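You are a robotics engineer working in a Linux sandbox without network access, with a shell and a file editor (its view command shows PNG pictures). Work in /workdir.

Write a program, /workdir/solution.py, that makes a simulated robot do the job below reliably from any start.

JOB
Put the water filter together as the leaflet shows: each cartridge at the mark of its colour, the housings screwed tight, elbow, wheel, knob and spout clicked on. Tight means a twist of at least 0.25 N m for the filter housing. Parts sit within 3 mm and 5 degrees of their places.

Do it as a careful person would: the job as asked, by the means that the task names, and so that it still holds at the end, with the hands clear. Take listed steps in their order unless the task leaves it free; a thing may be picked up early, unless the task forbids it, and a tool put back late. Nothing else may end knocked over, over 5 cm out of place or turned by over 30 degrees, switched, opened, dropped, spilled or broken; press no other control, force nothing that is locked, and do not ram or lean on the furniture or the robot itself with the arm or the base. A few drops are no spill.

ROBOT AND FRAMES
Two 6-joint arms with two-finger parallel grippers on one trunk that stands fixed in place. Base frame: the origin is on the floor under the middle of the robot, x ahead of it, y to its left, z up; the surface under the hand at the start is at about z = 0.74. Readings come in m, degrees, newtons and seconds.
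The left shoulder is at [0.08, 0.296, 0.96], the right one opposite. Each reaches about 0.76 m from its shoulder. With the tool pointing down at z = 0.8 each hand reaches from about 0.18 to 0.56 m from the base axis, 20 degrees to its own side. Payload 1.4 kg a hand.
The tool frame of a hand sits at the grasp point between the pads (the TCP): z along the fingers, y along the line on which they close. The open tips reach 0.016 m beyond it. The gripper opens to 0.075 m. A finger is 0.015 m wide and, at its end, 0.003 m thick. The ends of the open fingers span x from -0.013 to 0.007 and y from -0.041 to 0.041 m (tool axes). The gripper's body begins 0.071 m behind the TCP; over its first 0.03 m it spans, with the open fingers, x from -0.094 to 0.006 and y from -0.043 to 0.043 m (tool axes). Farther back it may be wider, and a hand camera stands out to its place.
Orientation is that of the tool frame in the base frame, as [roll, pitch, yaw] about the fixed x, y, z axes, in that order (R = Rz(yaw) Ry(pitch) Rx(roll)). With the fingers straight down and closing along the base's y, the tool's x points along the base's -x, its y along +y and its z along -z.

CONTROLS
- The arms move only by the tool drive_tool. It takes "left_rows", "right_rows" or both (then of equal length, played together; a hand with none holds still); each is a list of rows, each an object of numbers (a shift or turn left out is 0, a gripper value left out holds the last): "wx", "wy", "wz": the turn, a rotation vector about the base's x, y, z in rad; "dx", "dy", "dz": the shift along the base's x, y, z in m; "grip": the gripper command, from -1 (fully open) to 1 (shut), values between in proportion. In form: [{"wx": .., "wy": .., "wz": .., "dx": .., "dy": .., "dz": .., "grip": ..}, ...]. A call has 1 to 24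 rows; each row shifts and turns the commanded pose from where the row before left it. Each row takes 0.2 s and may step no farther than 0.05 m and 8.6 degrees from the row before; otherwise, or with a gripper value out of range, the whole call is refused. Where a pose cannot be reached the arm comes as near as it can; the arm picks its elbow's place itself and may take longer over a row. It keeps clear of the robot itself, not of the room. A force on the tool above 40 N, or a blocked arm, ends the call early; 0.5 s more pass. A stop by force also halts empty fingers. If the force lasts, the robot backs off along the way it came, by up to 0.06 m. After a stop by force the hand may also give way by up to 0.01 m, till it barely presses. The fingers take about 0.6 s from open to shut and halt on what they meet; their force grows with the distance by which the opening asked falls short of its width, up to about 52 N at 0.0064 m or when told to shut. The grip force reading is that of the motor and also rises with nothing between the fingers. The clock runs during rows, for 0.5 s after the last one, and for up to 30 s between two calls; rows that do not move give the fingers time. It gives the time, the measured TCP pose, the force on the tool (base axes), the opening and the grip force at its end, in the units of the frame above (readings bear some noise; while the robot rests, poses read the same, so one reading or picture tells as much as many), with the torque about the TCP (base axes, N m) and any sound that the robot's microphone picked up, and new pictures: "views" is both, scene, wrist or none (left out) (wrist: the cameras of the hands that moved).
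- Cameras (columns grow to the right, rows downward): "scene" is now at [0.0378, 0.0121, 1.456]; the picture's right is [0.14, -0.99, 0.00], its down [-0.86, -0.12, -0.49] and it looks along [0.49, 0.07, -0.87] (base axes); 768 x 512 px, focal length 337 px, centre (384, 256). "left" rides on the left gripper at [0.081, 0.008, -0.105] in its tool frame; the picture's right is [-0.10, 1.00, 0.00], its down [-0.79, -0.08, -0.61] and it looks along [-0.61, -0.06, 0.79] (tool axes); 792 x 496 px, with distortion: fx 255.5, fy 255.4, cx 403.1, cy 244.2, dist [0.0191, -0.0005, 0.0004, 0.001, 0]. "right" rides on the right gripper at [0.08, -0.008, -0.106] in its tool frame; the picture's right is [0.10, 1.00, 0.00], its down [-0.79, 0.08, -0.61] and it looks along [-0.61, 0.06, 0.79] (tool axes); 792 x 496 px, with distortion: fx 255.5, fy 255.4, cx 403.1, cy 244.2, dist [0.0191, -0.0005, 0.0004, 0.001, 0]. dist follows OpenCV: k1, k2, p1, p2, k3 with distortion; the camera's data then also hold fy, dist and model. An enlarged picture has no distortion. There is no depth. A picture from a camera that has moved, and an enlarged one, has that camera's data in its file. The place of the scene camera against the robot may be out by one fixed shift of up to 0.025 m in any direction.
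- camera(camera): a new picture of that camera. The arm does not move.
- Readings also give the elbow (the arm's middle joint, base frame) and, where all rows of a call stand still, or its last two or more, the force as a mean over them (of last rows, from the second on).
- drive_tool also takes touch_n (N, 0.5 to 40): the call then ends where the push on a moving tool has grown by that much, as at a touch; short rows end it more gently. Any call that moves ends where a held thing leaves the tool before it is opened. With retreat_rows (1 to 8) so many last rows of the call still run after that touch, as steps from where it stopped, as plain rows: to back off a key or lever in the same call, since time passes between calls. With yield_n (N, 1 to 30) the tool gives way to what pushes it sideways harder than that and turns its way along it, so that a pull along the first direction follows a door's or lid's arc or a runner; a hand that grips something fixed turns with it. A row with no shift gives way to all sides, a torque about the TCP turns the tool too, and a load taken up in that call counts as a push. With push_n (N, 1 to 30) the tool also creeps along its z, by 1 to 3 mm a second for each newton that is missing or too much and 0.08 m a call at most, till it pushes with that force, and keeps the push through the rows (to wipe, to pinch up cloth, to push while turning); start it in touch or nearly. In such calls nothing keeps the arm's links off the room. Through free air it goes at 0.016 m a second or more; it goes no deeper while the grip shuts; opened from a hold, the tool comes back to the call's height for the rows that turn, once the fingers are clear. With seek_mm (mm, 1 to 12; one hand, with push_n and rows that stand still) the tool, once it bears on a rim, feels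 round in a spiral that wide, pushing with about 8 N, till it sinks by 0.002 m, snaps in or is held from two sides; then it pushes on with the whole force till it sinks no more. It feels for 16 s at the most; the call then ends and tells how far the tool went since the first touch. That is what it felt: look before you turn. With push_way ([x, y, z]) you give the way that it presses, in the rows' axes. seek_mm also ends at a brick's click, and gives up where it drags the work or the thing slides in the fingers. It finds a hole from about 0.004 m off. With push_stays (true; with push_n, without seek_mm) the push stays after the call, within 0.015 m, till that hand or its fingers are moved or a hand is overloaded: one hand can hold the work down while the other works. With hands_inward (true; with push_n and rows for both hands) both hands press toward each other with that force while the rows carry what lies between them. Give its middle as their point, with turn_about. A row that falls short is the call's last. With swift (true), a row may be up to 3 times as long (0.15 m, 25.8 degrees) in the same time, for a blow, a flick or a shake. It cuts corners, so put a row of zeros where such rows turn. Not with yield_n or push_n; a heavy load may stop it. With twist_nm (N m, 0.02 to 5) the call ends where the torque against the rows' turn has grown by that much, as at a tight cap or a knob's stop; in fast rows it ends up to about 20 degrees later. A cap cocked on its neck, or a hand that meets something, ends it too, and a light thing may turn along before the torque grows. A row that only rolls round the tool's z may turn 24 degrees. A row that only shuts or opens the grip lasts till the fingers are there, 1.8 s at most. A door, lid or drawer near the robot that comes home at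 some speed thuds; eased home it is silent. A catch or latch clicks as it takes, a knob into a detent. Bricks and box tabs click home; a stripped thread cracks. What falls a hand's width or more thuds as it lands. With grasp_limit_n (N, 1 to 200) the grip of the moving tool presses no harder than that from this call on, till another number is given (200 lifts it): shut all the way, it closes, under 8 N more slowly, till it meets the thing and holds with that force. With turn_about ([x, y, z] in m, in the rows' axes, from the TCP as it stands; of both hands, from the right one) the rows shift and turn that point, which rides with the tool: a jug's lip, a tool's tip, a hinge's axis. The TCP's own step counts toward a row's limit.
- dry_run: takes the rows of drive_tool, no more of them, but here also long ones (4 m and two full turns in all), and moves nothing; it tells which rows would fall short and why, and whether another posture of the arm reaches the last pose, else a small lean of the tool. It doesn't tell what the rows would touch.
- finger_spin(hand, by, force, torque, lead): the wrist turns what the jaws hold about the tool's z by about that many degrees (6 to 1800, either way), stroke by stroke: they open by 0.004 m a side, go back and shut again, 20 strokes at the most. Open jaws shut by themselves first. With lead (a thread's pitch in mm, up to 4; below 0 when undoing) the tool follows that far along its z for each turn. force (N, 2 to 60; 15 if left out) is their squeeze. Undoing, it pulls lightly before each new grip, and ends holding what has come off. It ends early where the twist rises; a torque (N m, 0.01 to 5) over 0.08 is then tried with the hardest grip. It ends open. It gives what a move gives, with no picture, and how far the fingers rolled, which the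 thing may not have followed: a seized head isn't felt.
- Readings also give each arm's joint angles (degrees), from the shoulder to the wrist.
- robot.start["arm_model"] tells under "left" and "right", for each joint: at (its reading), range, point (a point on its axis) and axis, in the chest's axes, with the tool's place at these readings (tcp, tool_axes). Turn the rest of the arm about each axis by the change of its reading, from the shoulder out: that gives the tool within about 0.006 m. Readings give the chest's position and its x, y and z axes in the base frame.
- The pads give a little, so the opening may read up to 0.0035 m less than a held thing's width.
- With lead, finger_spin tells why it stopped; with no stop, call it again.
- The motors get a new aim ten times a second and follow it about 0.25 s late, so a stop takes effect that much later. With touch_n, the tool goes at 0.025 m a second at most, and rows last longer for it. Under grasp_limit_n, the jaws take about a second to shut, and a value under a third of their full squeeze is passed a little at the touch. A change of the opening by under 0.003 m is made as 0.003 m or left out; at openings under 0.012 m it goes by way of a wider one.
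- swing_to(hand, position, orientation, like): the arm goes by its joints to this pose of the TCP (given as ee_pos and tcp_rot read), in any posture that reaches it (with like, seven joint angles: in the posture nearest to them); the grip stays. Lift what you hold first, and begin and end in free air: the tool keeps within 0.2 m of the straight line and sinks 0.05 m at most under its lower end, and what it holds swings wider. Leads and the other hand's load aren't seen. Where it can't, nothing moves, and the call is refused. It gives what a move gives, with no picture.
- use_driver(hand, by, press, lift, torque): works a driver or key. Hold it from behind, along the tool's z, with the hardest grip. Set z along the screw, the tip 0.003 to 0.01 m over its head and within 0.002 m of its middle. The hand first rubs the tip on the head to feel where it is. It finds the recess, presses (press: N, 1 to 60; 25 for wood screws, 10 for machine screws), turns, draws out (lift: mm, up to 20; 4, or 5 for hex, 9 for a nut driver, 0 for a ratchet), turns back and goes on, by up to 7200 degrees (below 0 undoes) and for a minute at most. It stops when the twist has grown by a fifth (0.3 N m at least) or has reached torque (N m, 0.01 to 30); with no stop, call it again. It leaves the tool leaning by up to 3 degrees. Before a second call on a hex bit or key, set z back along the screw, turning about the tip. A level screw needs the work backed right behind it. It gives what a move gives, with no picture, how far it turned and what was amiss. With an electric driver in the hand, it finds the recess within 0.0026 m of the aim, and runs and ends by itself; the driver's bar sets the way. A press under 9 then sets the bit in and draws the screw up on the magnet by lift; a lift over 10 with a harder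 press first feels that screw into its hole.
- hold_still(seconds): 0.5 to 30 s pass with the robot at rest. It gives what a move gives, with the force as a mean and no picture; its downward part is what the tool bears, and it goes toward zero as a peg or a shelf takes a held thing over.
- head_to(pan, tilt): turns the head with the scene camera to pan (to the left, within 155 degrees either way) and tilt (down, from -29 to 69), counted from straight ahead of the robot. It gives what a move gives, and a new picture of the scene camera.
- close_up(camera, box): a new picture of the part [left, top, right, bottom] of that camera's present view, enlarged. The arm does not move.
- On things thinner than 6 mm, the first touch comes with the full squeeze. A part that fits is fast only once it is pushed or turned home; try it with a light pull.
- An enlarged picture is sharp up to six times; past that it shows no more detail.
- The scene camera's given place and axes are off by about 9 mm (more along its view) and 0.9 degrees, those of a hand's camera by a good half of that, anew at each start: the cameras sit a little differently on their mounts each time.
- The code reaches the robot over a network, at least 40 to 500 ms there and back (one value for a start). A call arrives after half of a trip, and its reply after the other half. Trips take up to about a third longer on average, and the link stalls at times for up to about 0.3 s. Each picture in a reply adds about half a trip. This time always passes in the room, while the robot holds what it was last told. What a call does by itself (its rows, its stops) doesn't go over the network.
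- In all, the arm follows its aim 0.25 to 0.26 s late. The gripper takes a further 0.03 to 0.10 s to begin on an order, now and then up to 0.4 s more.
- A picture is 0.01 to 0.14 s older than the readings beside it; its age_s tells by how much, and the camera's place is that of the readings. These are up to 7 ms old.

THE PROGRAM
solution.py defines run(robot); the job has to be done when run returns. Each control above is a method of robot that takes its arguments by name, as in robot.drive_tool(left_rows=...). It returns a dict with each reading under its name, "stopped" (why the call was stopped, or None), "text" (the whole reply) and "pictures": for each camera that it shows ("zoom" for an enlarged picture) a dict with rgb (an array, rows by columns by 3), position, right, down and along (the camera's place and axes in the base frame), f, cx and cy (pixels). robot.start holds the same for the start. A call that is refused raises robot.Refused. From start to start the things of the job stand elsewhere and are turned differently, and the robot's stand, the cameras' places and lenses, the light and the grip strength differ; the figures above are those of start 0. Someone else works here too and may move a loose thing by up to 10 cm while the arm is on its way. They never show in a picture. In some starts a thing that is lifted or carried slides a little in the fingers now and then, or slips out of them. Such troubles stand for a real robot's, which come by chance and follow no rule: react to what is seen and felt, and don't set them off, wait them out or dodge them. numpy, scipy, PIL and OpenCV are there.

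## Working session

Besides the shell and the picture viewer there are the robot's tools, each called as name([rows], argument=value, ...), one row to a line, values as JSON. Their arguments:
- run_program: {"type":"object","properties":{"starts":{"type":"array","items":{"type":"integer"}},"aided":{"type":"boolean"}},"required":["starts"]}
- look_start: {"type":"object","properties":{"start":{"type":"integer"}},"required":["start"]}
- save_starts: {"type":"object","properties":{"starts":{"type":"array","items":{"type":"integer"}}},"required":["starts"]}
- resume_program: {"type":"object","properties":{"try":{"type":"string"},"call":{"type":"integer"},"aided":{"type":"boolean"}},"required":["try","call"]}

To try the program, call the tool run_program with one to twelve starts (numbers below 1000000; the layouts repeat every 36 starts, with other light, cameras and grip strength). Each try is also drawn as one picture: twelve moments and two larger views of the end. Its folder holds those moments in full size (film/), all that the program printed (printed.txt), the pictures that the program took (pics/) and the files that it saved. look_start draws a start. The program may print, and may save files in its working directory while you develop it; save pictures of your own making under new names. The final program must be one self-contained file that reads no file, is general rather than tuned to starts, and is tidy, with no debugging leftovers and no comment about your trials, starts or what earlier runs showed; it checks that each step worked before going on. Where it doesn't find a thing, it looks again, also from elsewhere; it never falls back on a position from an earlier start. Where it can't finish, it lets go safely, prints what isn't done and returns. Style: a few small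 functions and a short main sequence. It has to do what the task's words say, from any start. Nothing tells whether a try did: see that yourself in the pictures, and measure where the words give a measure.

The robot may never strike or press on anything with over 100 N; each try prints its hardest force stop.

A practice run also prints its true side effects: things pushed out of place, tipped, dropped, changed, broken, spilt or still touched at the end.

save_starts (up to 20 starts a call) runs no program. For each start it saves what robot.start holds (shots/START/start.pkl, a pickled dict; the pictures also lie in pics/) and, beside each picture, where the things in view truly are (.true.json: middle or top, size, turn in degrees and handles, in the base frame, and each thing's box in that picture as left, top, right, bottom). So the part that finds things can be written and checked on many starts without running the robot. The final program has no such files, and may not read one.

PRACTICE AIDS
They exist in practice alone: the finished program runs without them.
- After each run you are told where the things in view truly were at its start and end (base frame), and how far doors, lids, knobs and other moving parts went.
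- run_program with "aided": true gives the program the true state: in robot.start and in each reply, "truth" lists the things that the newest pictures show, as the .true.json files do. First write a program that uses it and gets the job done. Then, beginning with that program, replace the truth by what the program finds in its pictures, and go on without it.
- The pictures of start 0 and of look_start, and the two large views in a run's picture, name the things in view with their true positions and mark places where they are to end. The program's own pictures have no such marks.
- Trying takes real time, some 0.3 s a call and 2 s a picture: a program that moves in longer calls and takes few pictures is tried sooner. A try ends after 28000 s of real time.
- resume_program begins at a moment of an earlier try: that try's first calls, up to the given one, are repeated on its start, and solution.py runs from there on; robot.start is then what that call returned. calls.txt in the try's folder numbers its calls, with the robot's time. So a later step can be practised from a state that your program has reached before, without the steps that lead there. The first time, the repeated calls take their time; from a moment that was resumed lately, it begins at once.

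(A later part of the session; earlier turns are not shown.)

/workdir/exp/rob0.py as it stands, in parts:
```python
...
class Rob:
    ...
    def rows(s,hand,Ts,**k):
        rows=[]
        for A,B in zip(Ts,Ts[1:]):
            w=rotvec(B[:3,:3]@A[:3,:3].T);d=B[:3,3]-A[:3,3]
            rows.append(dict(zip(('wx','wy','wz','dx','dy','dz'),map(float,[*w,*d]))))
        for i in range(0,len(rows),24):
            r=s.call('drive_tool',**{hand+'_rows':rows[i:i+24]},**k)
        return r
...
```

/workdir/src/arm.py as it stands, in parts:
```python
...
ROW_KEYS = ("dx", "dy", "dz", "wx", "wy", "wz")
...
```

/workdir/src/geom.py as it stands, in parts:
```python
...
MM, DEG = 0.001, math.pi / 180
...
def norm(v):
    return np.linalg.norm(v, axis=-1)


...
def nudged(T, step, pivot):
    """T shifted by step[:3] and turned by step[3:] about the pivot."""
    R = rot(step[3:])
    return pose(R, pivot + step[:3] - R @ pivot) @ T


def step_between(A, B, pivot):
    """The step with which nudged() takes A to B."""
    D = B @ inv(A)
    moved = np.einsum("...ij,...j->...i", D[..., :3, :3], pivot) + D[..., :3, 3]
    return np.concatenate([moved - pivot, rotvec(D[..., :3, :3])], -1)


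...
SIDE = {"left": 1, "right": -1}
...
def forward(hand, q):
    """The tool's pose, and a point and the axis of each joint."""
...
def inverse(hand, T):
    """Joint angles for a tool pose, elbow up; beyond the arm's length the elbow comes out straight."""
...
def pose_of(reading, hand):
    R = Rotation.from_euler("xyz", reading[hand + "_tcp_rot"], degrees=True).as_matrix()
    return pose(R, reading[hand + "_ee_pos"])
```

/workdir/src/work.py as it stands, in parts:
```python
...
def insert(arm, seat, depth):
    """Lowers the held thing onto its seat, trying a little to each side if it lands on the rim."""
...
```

```bash
cd /workdir && cat > tmp/t42.py <<'EOF'
import sys;sys.path.insert(0,'/workdir/tmp')
from t40 import *
for run in sys.argv[1:]:
  L=pickle.load(open(f'/workdir/runs/{run}/log.pkl','rb'))
  for hand in SIDE:
    st=pickle.load(open('/workdir/shots/%d/start.pkl'%(int(run.split('start')[1])),'rb'));C=pose_of(st,hand)
    for i,l in enumerate(L):
        if not l or l[0]!='drive_tool': continue
        name,k,r=l;rows=k.get(hand+'_rows');T=pose_of(r,hand);q=inverse(hand,T)
        if rows:
            for row in rows[:int(re.findall(r'row (\d+)',r['stopped'])[0]) if r['stopped'] else 99]:
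                s=np.array([row.get(x,0) for x in ROW_KEYS]);C=nudged(C,s,C[:3,3])
            lag=(inverse(hand,C)-q)/DEG
            F,M=np.array(r[hand+'_ft_force']),np.array(r[hand+'_ft_torque']);_,pts,ax=forward(hand,q)
            tau=-((np.cross(T[:3,3]-pts,F)+M)*ax).sum(1)
            if abs(lag).max()>7 or (r['stopped'] and 'block' in r['stopped']) or 'push_n' in k and F[2]>12: print(run,i+1,hand[0],len(rows),'lag',lag.round(1),'tau',tau.round(1),'F',F,'q',(q/DEG).round(),'BLOCK' if r['stopped'] and 'block' in r['stopped'] else '', 'PUSH' if 'push_n' in k else '')
        if r['stopped']: C=T
EOF
python tmp/t42.py 026_start2 026_start4 026_start6 027_start11 027_start7 027_start9| cut -c1-200
```

```text
026_start2 306 l 7 lag [-0.2  4.7  2.1  8.4 -1.3 -0.6] tau [ 0.1  5.8  3.5  1.5 -0.1 -0. ] F [-2.7  0.6 13.1] q [-18.  30. 116. -20.   7.  -5.]  
026_start2 344 l 7 lag [-0.2  4.6  2.3  7.8  0.9  0.1] tau [0.  5.1 3.2 1.  0.1 0.1] F [-2.1  0.2 12.4] q [ -5.  27. 116.  -5.  -4.   2.]  
026_start2 1045 r 6 lag [-0.1  3.7  2.2  7.6 -0.4  0. ] tau [-0.5  5.6  3.2  1.1 -0.2 -0. ] F [-1.8 -0.2 11.5] q [31. 44. 94.  1.  2. -2.]  
026_start2 1046 r 2 lag [-0.1  4.8  2.7  7.9 -0.2  0.2] tau [-0.1  6.8  4.1  1.5 -0.1  0. ] F [-0.9 -0.3 13.4] q [31. 44. 94.  1.  2. -2.]  
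026_start2 1047 r 1 lag [-0.2  5.5  3.3  7.5 -1.  -0.1] tau [-0.4  7.8  4.4  1.5 -0.2 -0. ] F [-2.3 -0.6 15.8] q [31. 44. 94.  1.  2. -2.]  
026_start2 1048 r 2 lag [0.1 6.2 3.6 7.6 0.3 0.4] tau [0.1 9.5 4.8 1.4 0.1 0.1] F [-4.4 -2.9 19.8] q [31. 44. 94.  1.  3. -2.]  
026_start2 1135 r 7 lag [-0.2  3.2  2.4  8.9 -3.9 -1. ] tau [-0.6  5.8  3.6  1.7 -0.6 -0.1] F [-0.4  0.9 10.5] q [ 18.  53.  97. -39.  44. -14.]  
026_start2 1136 r 1 lag [-0.2  4.1  2.6  8.6 -5.4 -1.7] tau [-0.6  6.6  3.2  1.7 -1.  -0.4] F [-4.  -0.9 12.8] q [ 19.  53.  96. -38.  43. -14.]  
026_start4 284 l 7 lag [-0.   3.7  3.2  7.1  0.7 -0.1] tau [0.5 5.7 3.9 1.  0.3 0.1] F [-1.  -0.8 13.2] q [-25.  29. 104.  13.  -6.   7.]  
026_start4 360 l 6 lag [-0.2  2.9  2.6  7.7 -0.2  0. ] tau [-0.3  4.4  3.5  1.6 -0.1 -0. ] F [-0.3  0.7 10.6] q [ -6.  18. 129. -12.   2.  -1.]  
026_start4 797 r 6 lag [ 0.3  3.3  0.6  8.8 -2.5 -0.6] tau [ 0.2  4.4  1.1  1.2 -0.5 -0.2] F [-5.5 -4.2 10.8] q [ 26.  43. 120. -56.  30. -10.]  
026_start4 798 r 1 lag [ 0.4  4.   0.6  8.3 -3.5 -1.2] tau [ 0.6  5.1  0.9  1.3 -0.6 -0.2] F [-7.5 -6.4 12.9] q [ 26.  43. 120. -55.  30. -10.]  
026_start4 799 r 2 lag [ 0.9  4.6  0.7  9.6 -3.1 -1. ] tau [ 1.4  6.3  2.1  1.8 -0.4 -0.1] F [-5.5 -7.  15. ] q [ 26.  43. 120. -55.  30. -10.]  
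026_start4 800 r 2 lag [ 0.9  5.4  0.9 11.3 -3.3 -1. ] tau [ 0.9  7.4  2.6  2.2 -0.6 -0.2] F [-6.7 -6.5 17.3] q [ 26.  43. 120. -55.  29. -11.]  
026_start4 801 r 2 lag [ 0.9  5.8  1.1 13.6 -3.7 -1.3] tau [ 1.4  6.4  1.1  1.9 -0.7 -0.3] F [-9.5 -9.7 15.5] q [ 26.  43. 120. -56.  29. -10.]  
026_start6 386 l 8 lag [-0.9  4.5  2.1 13.  -0.8 -1.3] tau [-0.2  0.2  0.2  0.1 -0.1 -0.1] F [0.3 0.3 0.1] q [-31.  49. 117. -81.  -6.  -2.] BLOCK 
026_start6 1002 l 7 lag [-0.   3.9  3.5  8.4 -1.7  0.3] tau [-1.   5.2  2.9  0.9 -0.8 -0.2] F [-0.3  2.6  8.7] q [-54.  67.  52.  13.  36. -36.]  
026_start6 1003 l 2 lag [-0.1  5.1  4.2  8.  -4.5 -0.4] tau [ 0.3  7.2  4.4  1.6 -0.6 -0.1] F [-0.3 -0.2 11.6] q [-55.  67.  52.  13.  36. -36.]  
026_start6 1004 l 2 lag [ 0.2  6.8  4.3  9.7 -6.2 -1. ] tau [-1.2 -0.3 -0.8 -0.7 -0.5 -0.2] F [-0.7  3.3  0.6] q [-54.  67.  52.  12.  37. -36.] BLOCK 
026_start6 1077 l 7 lag [ 0.1  2.6  4.1  8.2 -0.9  0.5] tau [ 0.   4.1  2.6  1.  -0.4 -0.1] F [ 0.1 -0.2  6.6] q [-54.  66.  54.  11.  35. -36.]  
026_start6 1078 l 2 lag [-0.1  3.9  4.6  8.4 -3.6 -0.5] tau [-0.2  7.9  4.8  1.7 -0.9 -0.1] F [ 0.   0.3 12.8] q [-55.  66.  54.  11.  35. -36.]  
026_start6 1079 l 2 lag [ 0.2  5.1  5.9  8.8 -5.2 -0.9] tau [-0.3  0.  -0.2 -0.3 -0.1 -0. ] F [-0.3  0.7  0.6] q [-54.  66.  54.  11.  36. -35.] BLOCK 
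026_start6 1120 l 7 lag [ 0.   2.4  4.5  7.3 -1.   0.5] tau [ 0.8  5.9  4.1  1.8 -0.2  0.1] F [ 1.1 -3.   8.8] q [-54.  66.  54.  11.  35. -35.]  
026_start6 1121 l 2 lag [-0.2  3.7  4.7  7.9 -3.7 -0.5] tau [-1.3  6.2  4.   1.4 -1.  -0.3] F [ 3.3 -0.9 10. ] q [-55.  66.  55.  11.  34. -35.]  
026_start6 1226 r 6 lag [ 0.2  3.3  2.1  7.5  0.1 -0. ] tau [-0.3  4.9  3.1  1.1 -0.  -0. ] F [-0.5  0.4  9.8] q [15. 42. 97. -1. -4.  7.]  
026_start6 1227 r 2 lag [0.3 4.3 2.6 8.2 1.  0.3] tau [0.2 6.6 4.5 1.8 0.1 0. ] F [ 0.8 -0.2 12.8] q [16. 43. 97. -1. -3.  7.]  
026_start6 1228 r 2 lag [-0.   5.1  2.8  8.5 -0.7 -0.1] tau [-0.6  6.8  3.6  1.1 -0.1 -0.1] F [-3.5  0.5 14.4] q [15. 43. 97. -1. -3.  6.]  
026_start6 1229 r 1 lag [-0.4  5.9  2.6  8.2 -0.8 -0.3] tau [-0.1  7.5  4.   1.2  0.  -0. ] F [-3.2 -0.6 16.1] q [15. 43. 98. -1. -4.  6.]  
026_start6 1373 r 8 lag [-0.2  3.4  1.7  8.5 -0.  -0. ] tau [0.4 4.1 3.4 1.7 0.  0. ] F [3.7 2.7 5.3] q [45. 62. 65. -9. -4.  5.]  
026_start6 1374 r 2 lag [-0.5  5.   1.7  9.5 -0.6 -0.5] tau [ 0.2 -0.6 -0.3 -0.1  0.   0. ] F [ 0.6  0.1 -1.1] q [ 45.  62.  65. -11.  -5.   5.] BLOCK 
026_start6 1413 r 2 lag [0.2 5.5 3.4 7.3 0.7 0.4] tau [0.1 8.6 4.  1.4 0.2 0.1] F [-6.3 -6.2 15.2] q [45. 63. 64. -9. -5.  5.]  
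026_start6 1414 r 2 lag [-0.4  7.   3.5  7.8 -0.2 -0.1] tau [-0.1  1.   0.  -0.1  0.   0. ] F [-2.8 -2.5  2.3] q [ 45.  63.  64. -10.  -5.   4.] BLOCK 
026_start6 1452 r 7 lag [0.2 3.2 3.2 7.5 0.4 0.2] tau [0.4 1.2 0.4 0.1 0.1 0. ] F [-1.3 -2.   2.3] q [ 45.  63.  64. -11.  -5.   4.] BLOCK 
027_start11 113 l 2 lag [-0.4 -3.4 -3.8  7.8  0.4 -0.5] tau [ 0.3 -0.1 -0.1  0.   0.1  0. ] F [-0.2 -0.5 -0.5] q [-20.  35. 110. -24.   6.  -2.]  PUSH
027_start11 137 l 12 lag [ 0.5  0.4 -4.4  5.4 -0.9  0.4] tau [-0.1  8.6  2.5 -2.  -0.  -0.1] F [-8.6  0.5 21.9] q [-2. 54. 67. 45.  3. -3.]  PUSH
027_start11 140 l 11 lag [  0.7  -3.4 -13.5  16.4  -0.4   0.8] tau [-0.3  0.1  0.7  0.6 -0.1 -0. ] F [ 2.6  0.6 -0.7] q [-3. 53. 69. 47.  2. -4.]  
027_start11 143 l 24 lag [ -0.5   5.4 -25.2  20.   -0.1  -0.5] tau [0.1 0.1 0.7 0.5 0.1 0.1] F [0.8 2.1 0.6] q [80. 11. 93. 75.  2.  1.]  
027_start11 170 l 1 lag [ -0.7   7.2 -27.8  21.    0.2  -0.8] tau [ 0.  -0.2 -0.7 -0.4  0.1  0. ] F [-0.1 -2.1 -1. ] q [80. 11. 89. 78.  2.  1.]  
027_start11 163 r 2 lag [  0.5   3.8 -10.7  13.5  -1.1   0.7] tau [-0.1  4.2  1.7  0.1 -0.1 -0.1] F [-3.6 -1.7  9. ] q [27. 50. 77. 13.  3. -7.]  PUSH
027_start11 164 r 12 lag [  0.5   1.2 -10.3  19.   -1.4   0.4] tau [-0.3  8.8  4.1  0.8 -0.1 -0.1] F [-5.7 -2.3 17.5] q [27. 53. 77.  8.  3. -7.]  PUSH
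027_start11 165 r 1 lag [  0.5   1.2 -10.3  19.   -1.3   0.3] tau [-0.4  7.9  3.5  0.6 -0.2 -0. ] F [-6.1 -2.4 15.9] q [27. 53. 77.  8.  3. -7.]  
027_start11 166 r 1 lag [  0.5   0.5 -10.3  19.1  -1.4   0.3] tau [-0.2  7.3  3.3  0.7 -0.3 -0.1] F [-4.7 -2.4 14.6] q [27. 53. 77.  8.  3. -7.]  
027_start11 167 r 10 lag [  0.4  -2.1 -16.3  21.7  -0.7   0.3] tau [-0.1  0.7  1.5  1.  -0.   0. ] F [ 4.   2.2 -0.1] q [27. 46. 86. 12.  3. -7.]  
027_start11 171 r 24 lag [  0.7   5.5 -29.4  25.4  -0.8   1.9] tau [-0.   0.3  0.2  0.1  0.  -0. ] F [0.3 0.  0.5] q [ 25.  50.  70.  43. -62.  75.]  
027_start11 172 r 1 lag [  0.7   5.3 -29.2  24.8  -0.3   1. ] tau [ 0.2 -0.4 -0.3 -0.1 -0.   0. ] F [-0.4 -0.5 -0.7] q [ 25.  50.  70.  44. -62.  76.]  
027_start11 174 r 11 lag [  0.6   1.3 -21.9  22.2  -0.7   1.3] tau [ 0.4  0.1 -0.5 -0.4  0.3  0.1] F [-2.9 -1.2  0.9] q [ 23.  53.  74.  25. -65.  64.]  
027_start11 176 r 9 lag [  0.7  -0.8 -18.3  20.   -0.5   0.9] tau [-0.1  0.7  0.3  0.   0.2  0. ] F [-0.4  0.2  1.5] q [ 21.  56.  74.  17. -65.  58.]  
027_start11 177 r 1 lag [  0.8  -0.4 -19.3  21.4  -0.7   1.8] tau [ 0.1 -0.2 -0.6 -0.4  0.1  0.1] F [-2.5 -0.5  0.2] q [ 21.  56.  74.  16. -65.  57.]  
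027_start11 178 r 1 lag [  0.6  -0.3 -19.6  21.1  -0.5   1.4] tau [ 0.9  0.  -1.1 -0.8  0.5  0.2] F [-5.2 -2.4  1.4] q [ 22.  56.  73.  17. -66.  57.]  
027_start11 179 r 1 lag [  0.7  -0.2 -19.5  21.   -0.6   1.3] tau [ 1.4 -0.3 -1.  -0.7  0.5  0.2] F [-3.8 -3.   0.5] q [ 22.  56.  73.  17. -66.  57.]  
027_start11 180 r 1 lag [  0.8  -0.2 -19.4  21.1  -0.6   1.4] tau [-0.2  0.6  0.4  0.1  0.1  0. ] F [0.2 0.3 1.1] q [ 21.  56.  73.  17. -66.  57.]  
027_start11 181 r 2 lag [  0.7  -0.3 -21.   22.2  -0.6   1.6] tau [ 0.1 -0.6 -0.4 -0.1 -0.1 -0. ] F [-0.2 -0.1 -1.1] q [ 21.  56.  73.  17. -66.  57.]  
027_start11 182 r 3 lag [  0.8   0.7 -22.9  22.   -0.8   1.1] tau [ 0.2 -0.5 -0.3 -0.1 -0.   0. ] F [-0.1 -0.5 -0.9] q [ 21.  55.  71.  21. -65.  58.]  
027_start11 183 r 6 lag [  0.8   4.1 -28.8  24.6  -0.7   1.4] tau [-0.3 -0.8 -0.   0.3 -0.4 -0.2] F [ 2.1  1.  -1.9] q [ 21.  52.  69.  25. -66.  57.]  
027_start11 184 r 9 lag [ -0.1   8.3 -35.5  26.4  -0.1  -0.2] tau [ 0.9 -0.2 -0.8 -0.5  0.4  0.2] F [-2.4 -2.7 -0.2] q [ 39.  53.  66.   8. -61.  34.]  
027_start11 188 r 1 lag [ -0.1  10.4 -39.8  28.9  -0.    0.1] tau [ 1.  -0.5 -1.2 -0.8  0.5  0.2] F [-3.9 -3.8 -0.5] q [ 38.  53.  65.  10. -59.  34.]  
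027_start11 192 r 3 lag [  0.1   4.7 -28.1  22.5  -0.4  -0.2] tau [ 0.4 -0.2 -1.  -0.6  0.5  0.2] F [-4.  -2.5  0.1] q [ 38.  54.  67.   6. -59.  33.]  
027_start11 196 r 1 lag [  0.    4.  -27.5  23.1  -0.3   0.4] tau [ 0.5 -0.  -0.1 -0.1  0.1  0. ] F [ 0.2 -0.8  0. ] q [ 38.  55.  67.   5. -58.  33.]  
027_start11 197 r 1 lag [  0.    3.9 -27.3  22.8  -0.4  -0.1] tau [-0.  -0.3  0.1  0.1 -0.2 -0.1] F [ 1.3  0.6 -0.7] q [ 38.  55.  67.   6. -58.  34.]  
027_start11 198 r 1 lag [  0.1   3.7 -27.2  22.8  -0.4  -0.1] tau [ 0.   0.3  0.4  0.2 -0.1 -0. ] F [1.2 0.5 0.3] q [ 38.  55.  67.   5. -58.  34.]  
027_start11 199 r 2 lag [ -1.6  -1.9 -27.1  31.9   8.   -0.6] tau [0.4 4.7 1.8 0.1 1.3 0.5] F [-4.7 -3.1  9.6] q [ 39.  60.  67.  -4. -66.  34.]  PUSH
027_start11 200 r 12 lag [ -1.9  -5.6 -25.3  38.9  13.5   3.5] tau [-0.9  8.5  3.1  0.2  2.3  1. ] F [-10.4  -3.4  17.7] q [ 40.  64.  65. -11. -72.  30.]  PUSH
027_start11 201 r 1 lag [ -1.9  -5.5 -25.5  39.2  13.4   3.6] tau [-0.8  8.8  3.3  0.3  2.3  1.1] F [-9.9 -3.6 18.2] q [ 40.  64.  66. -11. -72.  30.]  
027_start11 202 r 1 lag [ -1.9  -6.5 -25.4  40.4  12.5   1.6] tau [-0.1  7.8  3.   0.6  2.1  0.6] F [-8.6 -4.1 15.6] q [ 40.  65.  65. -12. -71.  32.]  
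027_start11 203 r 11 lag [  1.4  -2.9 -40.3  49.1   7.3  -2.9] tau [ 2.9  2.6  2.4  1.1  0.4 -0.2] F [ 7.3 -1.4  3.6] q [ 41.  60.  72.  -8. -68.  43.]  
027_start7 148 l 2 lag [ 0.1 -3.7 -6.7 15.5 -0.   0.1] tau [ 0.   0.1 -0.3 -0.1 -0.  -0. ] F [-1.4  0.9  0.5] q [-34.  47.  96. -29.   2.   0.]  PUSH
027_start7 207 l 12 lag [ 0.7 -2.1 -0.4  2.8 -1.2  0.8] tau [-0.7 10.   1.9 -1.2 -0.1  0. ] F [-17.3   6.8  24.8] q [-18.  50.  84.   7.   2.   1.]  PUSH
027_start9 123 l 2 lag [ 0.3 -5.7 -6.1 16.6 -0.8 -0.5] tau [0.5 0.3 0.3 0.2 0.2 0.1] F [-0.2 -1.   0.4] q [-23.  36. 119. -38.   6.  -5.]  PUSH
027_start9 177 l 12 lag [ 0.6 -2.6  0.8  1.4 -1.6  0.9] tau [-0.5  9.3  1.  -1.7 -0.   0.1] F [-21.2   2.1  23.4] q [-4. 52. 79. 12.  1. -4.]  PUSH
```

```bash
cd /workdir && python - <<'EOF'
s=open('/workdir/tmp/t42.py').read()
s=s[:s.index("            if abs(lag)")]+'''            d=step_between(T,C,T[:3,3]);blk=bool(r['stopped'] and 'block' in r['stopped'])
            if norm(d[:3])>0.075 or blk: print(run[4:],i+1,hand[0],len(rows),r['stopped'][11:17] if blk else '','lag',lag.round(1),'mm %.0f deg %.1f'%(norm(d[:3])/MM,norm(d[3:])/DEG),'moved',(q-q0).round(3)/DEG,'dt %.1f'%(r['time_s']-t0),'BLOCK' if blk else '')
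        if r['stopped']: C=T
        q0=q;t0=r['time_s']
'''
s=s.replace("C=pose_of(st,hand)","C=pose_of(st,hand);q0=inverse(hand,C);t0=0")
open('/workdir/tmp/t43.py','w').write(s)
EOF
python tmp/t43.py 026_start2 026_start4 026_start6 026_start1 | cut -c1-200; python - <<'EOF'
import pickle
L=pickle.load(open('/workdir/runs/026_start6/log.pkl','rb'))
print(L[1413][2]['text'][:900])
EOF
```

```text
start2 192 l 7  lag [0.1 4.9 2.3 6.8 0.7 0.2] mm 85 deg 14.0 moved [0.23 0.17 0.23 0.06 0.46 0.17] dt 2.1 
start2 306 l 7  lag [-0.2  4.7  2.1  8.4 -1.3 -0.6] mm 90 deg 15.3 moved [-0.06  0.23  0.63 -0.74  0.06 -0.06] dt 2.0 
start2 344 l 7  lag [-0.2  4.6  2.3  7.8  0.9  0.1] mm 83 deg 14.7 moved [0.06 0.11 0.   0.46 0.4  0.11] dt 2.0 
start2 1045 r 6  lag [-0.1  3.7  2.2  7.6 -0.4  0. ] mm 79 deg 13.5 moved [ 0.11  0.23  0.34 -0.17 -0.06  0.  ] dt 1.8 
start2 1046 r 2  lag [-0.1  4.8  2.7  7.9 -0.2  0.2] mm 95 deg 15.5 moved [ 0.11  0.11 -0.11  0.17  0.23 -0.06] dt 1.1 
start2 1047 r 1  lag [-0.2  5.5  3.3  7.5 -1.  -0.1] mm 104 deg 16.4 moved [-0.23  0.23 -0.34  0.23 -0.17 -0.  ] dt 0.8 
start2 1048 r 2  lag [0.1 6.2 3.6 7.6 0.3 0.4] mm 112 deg 17.5 moved [ 0.34  0.17 -0.   -0.06  0.34  0.  ] dt 1.0 
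start2 1135 r 7  lag [-0.2  3.2  2.4  8.9 -3.9 -1. ] mm 81 deg 14.4 moved [ 0.    0.17  0.34 -0.17 -0.69 -0.11] dt 2.0 
start2 1136 r 1  lag [-0.2  4.1  2.6  8.6 -5.4 -1.7] mm 91 deg 15.2 moved [ 0.29  0.17 -0.23  0.46 -0.63 -0.34] dt 0.8 
start4 284 l 7  lag [-0.   3.7  3.2  7.1  0.7 -0.1] mm 78 deg 14.0 moved [-0.11  0.23  0.34  0.11  0.29  0.23] dt 2.5 
start4 713 l 2  lag [0.1 5.6 3.4 4.5 0.2 0.3] mm 84 deg 13.6 moved [-0.11  0.11  0.11 -0.17  0.06  0.06] dt 1.4 
start4 799 r 2  lag [ 0.9  4.6  0.7  9.6 -3.1 -1. ] mm 85 deg 14.8 moved [ 0.11  0.17 -0.06 -0.11 -0.06 -0.  ] dt 1.4 
start4 800 r 2  lag [ 0.9  5.4  0.9 11.3 -3.3 -1. ] mm 100 deg 17.4 moved [ 0.17  0.06  0.    0.06 -0.4  -0.17] dt 1.4 
start4 801 r 2  lag [ 0.9  5.8  1.1 13.6 -3.7 -1.3] mm 114 deg 20.1 moved [ 0.17  0.46 -0.   -0.57 -0.11  0.11] dt 1.5 
start6 386 l 8 row 8  lag [-0.9  4.5  2.1 13.  -0.8 -1.3] mm 115 deg 19.9 moved [-0.23 -0.29 -0.23  0.34 -0.4   0.29] dt 2.7 BLOCK
start6 548 l 8  lag [-0.3  3.5  3.4  5.5  1.2  0.7] mm 85 deg 12.4 moved [ 0.    0.63 -0.57  0.92 -0.23 -0.23] dt 2.1 
start6 586 l 7  lag [-0.2  2.7  3.9  5.7  0.5  0.6] mm 79 deg 12.5 moved [-0.17  0.69 -0.29  0.46  0.06 -0.11] dt 1.9 
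start6 1002 l 7  lag [-0.   3.9  3.5  8.4 -1.7  0.3] mm 99 deg 16.1 moved [-0.06  0.17  0.74 -0.4  -1.09 -0.  ] dt 2.1 
start6 1003 l 2  lag [-0.1  5.1  4.2  8.  -4.5 -0.4] mm 118 deg 17.7 moved [-0.34  0.23 -0.23  0.06 -0.23 -0.23] dt 0.9 
start6 1004 l 2 row 2  lag [ 0.2  6.8  4.3  9.7 -6.2 -1. ] mm 143 deg 21.1 moved [ 0.23 -0.52  0.46 -1.15  1.2   0.52] dt 1.5 BLOCK
start6 1077 l 7  lag [ 0.1  2.6  4.1  8.2 -0.9  0.5] mm 90 deg 15.2 moved [-0.    0.57 -0.23  0.52 -0.97 -0.06] dt 2.0 
start6 1078 l 2  lag [-0.1  3.9  4.6  8.4 -3.6 -0.5] mm 109 deg 17.0 moved [-0.29  0.11  0.11 -0.46 -0.23  0.06] dt 1.0 
start6 1079 l 2 row 2  lag [ 0.2  5.1  5.9  8.8 -5.2 -0.9] mm 134 deg 19.9 moved [ 0.23 -0.11 -0.69  0.11  1.2   0.29] dt 1.7 BLOCK
start6 1120 l 7  lag [ 0.   2.4  4.5  7.3 -1.   0.5] mm 89 deg 14.6 moved [ 0.11  0.69 -0.86  1.15 -1.26 -0.4 ] dt 1.9 
start6 1121 l 2  lag [-0.2  3.7  4.7  7.9 -3.7 -0.5] mm 107 deg 16.5 moved [-0.23  0.06  0.52 -0.8  -0.23  0.06] dt 1.0 
start6 1271 l 6  lag [ 0.1  2.6  3.4  6.4  1.  -0.4] mm 76 deg 12.5 moved [ 0.06  0.46  0.23 -0.   -0.23  0.23] dt 1.7 
start6 1272 l 2  lag [ 0.3  3.7  3.4  6.9  2.  -0.1] mm 88 deg 14.1 moved [ 0.17  0.11  0.4  -0.74  0.06  0.06] dt 1.0 
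start6 1227 r 2  lag [0.3 4.3 2.6 8.2 1.  0.3] mm 90 deg 15.2 moved [ 0.23  0.11 -0.    0.06  0.29  0.06] dt 1.0 
start6 1228 r 2  lag [-0.   5.1  2.8  8.5 -0.7 -0.1] mm 100 deg 16.5 moved [-0.34  0.11  0.06 -0.06 -0.23 -0.17] dt 1.1 
start6 1229 r 1  lag [-0.4  5.9  2.6  8.2 -0.8 -0.3] mm 103 deg 16.7 moved [ 0.11  0.06  0.34 -0.74 -0.46  0.11] dt 0.7 
start6 1373 r 8  lag [-0.2  3.4  1.7  8.5 -0.  -0. ] mm 88 deg 13.7 moved [ 0.29  0.74  0.11 -0.34  0.06  0.06] dt 2.3 
start6 1374 r 2 row 2  lag [-0.5  5.   1.7  9.5 -0.6 -0.5] mm 109 deg 16.3 moved [-0.17 -0.34  0.57 -1.32 -0.23  0.11] dt 1.5 BLOCK
start6 1411 r 7  lag [ 0.1  3.4  2.9  6.7  0.3 -0. ] mm 90 deg 13.0 moved [ 0.17  0.23  0.52 -0.74 -0.23  0.17] dt 2.0 
start6 1412 r 2  lag [-0.2  4.6  3.1  6.8 -0.2 -0.3] mm 106 deg 14.5 moved [-0.17  0.06  0.23 -0.4  -0.23 -0.11] dt 0.9 
start6 1413 r 2  lag [0.2 5.5 3.4 7.3 0.7 0.4] mm 121 deg 16.3 moved [ 0.06  0.06  0.11 -0.34  0.34 -0.06] dt 1.0 
start6 1414 r 2 row 2  lag [-0.4  7.   3.5  7.8 -0.2 -0.1] mm 140 deg 18.3 moved [ 0.   -0.52  0.34 -0.8  -0.34 -0.11] dt 1.5 BLOCK
start6 1452 r 7 row 7  lag [0.2 3.2 3.2 7.5 0.4 0.2] mm 93 deg 13.9 moved [-0.06  0.11  0.11 -0.4   0.06  0.06] dt 2.5 BLOCK
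start1 214 l 8  lag [0.4 5.7 2.3 8.1 0.6 0.1] mm 105 deg 16.2 moved [ 0.11  0.11  0.92 -0.46  0.17  0.  ] dt 2.2 
start1 294 l 7  lag [-1.6  3.8  1.2  8.  -4.1 -2.7] mm 85 deg 14.4 moved [-0.4   0.4  -0.06 -0.06 -0.4  -0.57] dt 2.0 
start1 332 l 7  lag [-0.2  3.7  2.9  6.9 -0.  -0.1] mm 82 deg 13.5 moved [ 0.06  0.23  0.06  0.34 -0.   -0.4 ] dt 2.0 
start1 736 l 7  lag [ 0.   4.2  2.5  7.4 -3.9  0.1] mm 90 deg 14.6 moved [-0.11  0.63 -0.92  1.43 -0.4  -0.4 ] dt 2.0 
start1 737 l 2  lag [-0.1  5.7  2.7  8.6 -6.3 -0.7] mm 114 deg 17.7 moved [-0.06 -0.06  0.46 -0.34 -0.34  0.06] dt 1.3 
start1 738 l 1  lag [ 0.6  6.5  3.   7.7 -6.9 -1. ] mm 122 deg 17.8 moved [ 0.17  0.17 -0.11  0.11  0.   -0.  ] dt 0.7 
start1 418 r 3  lag [ -2.8  12.9   2.8 -16.5  -7.9   6.3] mm 97 deg 11.9 moved [-0.   -0.92 -0.29  2.18  1.38 -1.03] dt 1.2 
start1 465 r 3  lag [ -2.7  10.8   4.1 -14.4  -5.9   4.8] mm 90 deg 9.1 moved [-0.06 -0.86 -0.23  2.46  1.6  -1.2 ] dt 1.2 
start1 514 r 1  lag [-1.8  6.7  3.3 -9.2  6.1  0.5] mm 79 deg 7.0 moved [ 0.63  0.17  0.97  2.01 -9.74  1.15] dt 1.5 
start1 515 r 1  lag [-0.9  6.5  3.8 -6.1  6.3  1. ] mm 79 deg 7.7 moved [-0.92  0.17 -0.57 -3.04 -0.17 -0.52] dt 1.2 
start1 776 r 7  lag [0.  4.  2.1 7.3 0.1 1.4] mm 85 deg 13.2 moved [ 0.23  0.34 -0.34  0.86 -0.29  0.23] dt 2.0 
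start1 815 r 7  lag [0.  4.2 1.9 7.6 0.1 1.1] mm 86 deg 13.5 moved [ 0.17  0.34 -0.57  1.26 -0.17  0.23] dt 2.0 
start1 874 r 7  lag [-0.   4.6  2.1  7.2 -0.2 -0.2] mm 91 deg 14.0 moved [-0.06  0.17  0.34 -0.    0.06  0.  ] dt 2.1 
start1 875 r 3 row 3  lag [-0.3  6.5  3.   8.8 -0.8 -0.4] mm 123 deg 18.4 moved [ 0.06 -0.23 -0.11 -0.34 -0.06 -0.  ] dt 1.7 BLOCK
time_s: 1451.4
left_ee_pos: [0.139, 0.6063, 1.0051]
left_tcp_rot: [179.3, 6.2, -99.7]
left_ft_force: [0.2, -0.2, 0.4]
left_ft_torque: [0.0, -0.06, -0.02]
left_gripper_width: 0.0378
left_gripper_force: 0.0
left_joint angles: [-75.6, 14.1, 0.0, 82.2, 77.6, 91.2, 4.7]
left_elbow: [0.0811, 0.3821, 1.216]
right_ee_pos: [0.5505, 0.1732, 0.8367]
right_tcp_rot: [176.4, 63.5, -145.0]
right_ft_force: [-2.8, -2.5, 2.3]
right_ft_torque: [-0.04, 0.02, 0.02]
right_gripper_width: 0.0168
right_gripper_force: 60.6
right_joint angles: [45.0, 62.6, 0.0, 64.1, -10.2, 95.4, 4.5]
right_elbow: [0.24, -0.1201, 1.082]
right joints allow a turn about the tool's z of: [110.0, -120.0]
chest position: [0.0001, -0.0001, 0.9599]
chest axes: [[1.0, 0.0, 0.0001], [0.0, 1.0, 0.0001], [-0.0001, -0.0001, 1.0]]
head pan, tilt: [-0.1, 52.9]
stops so far: 5
stopped in row 2 (right hand): the arm was blocked; the commanded pos
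```

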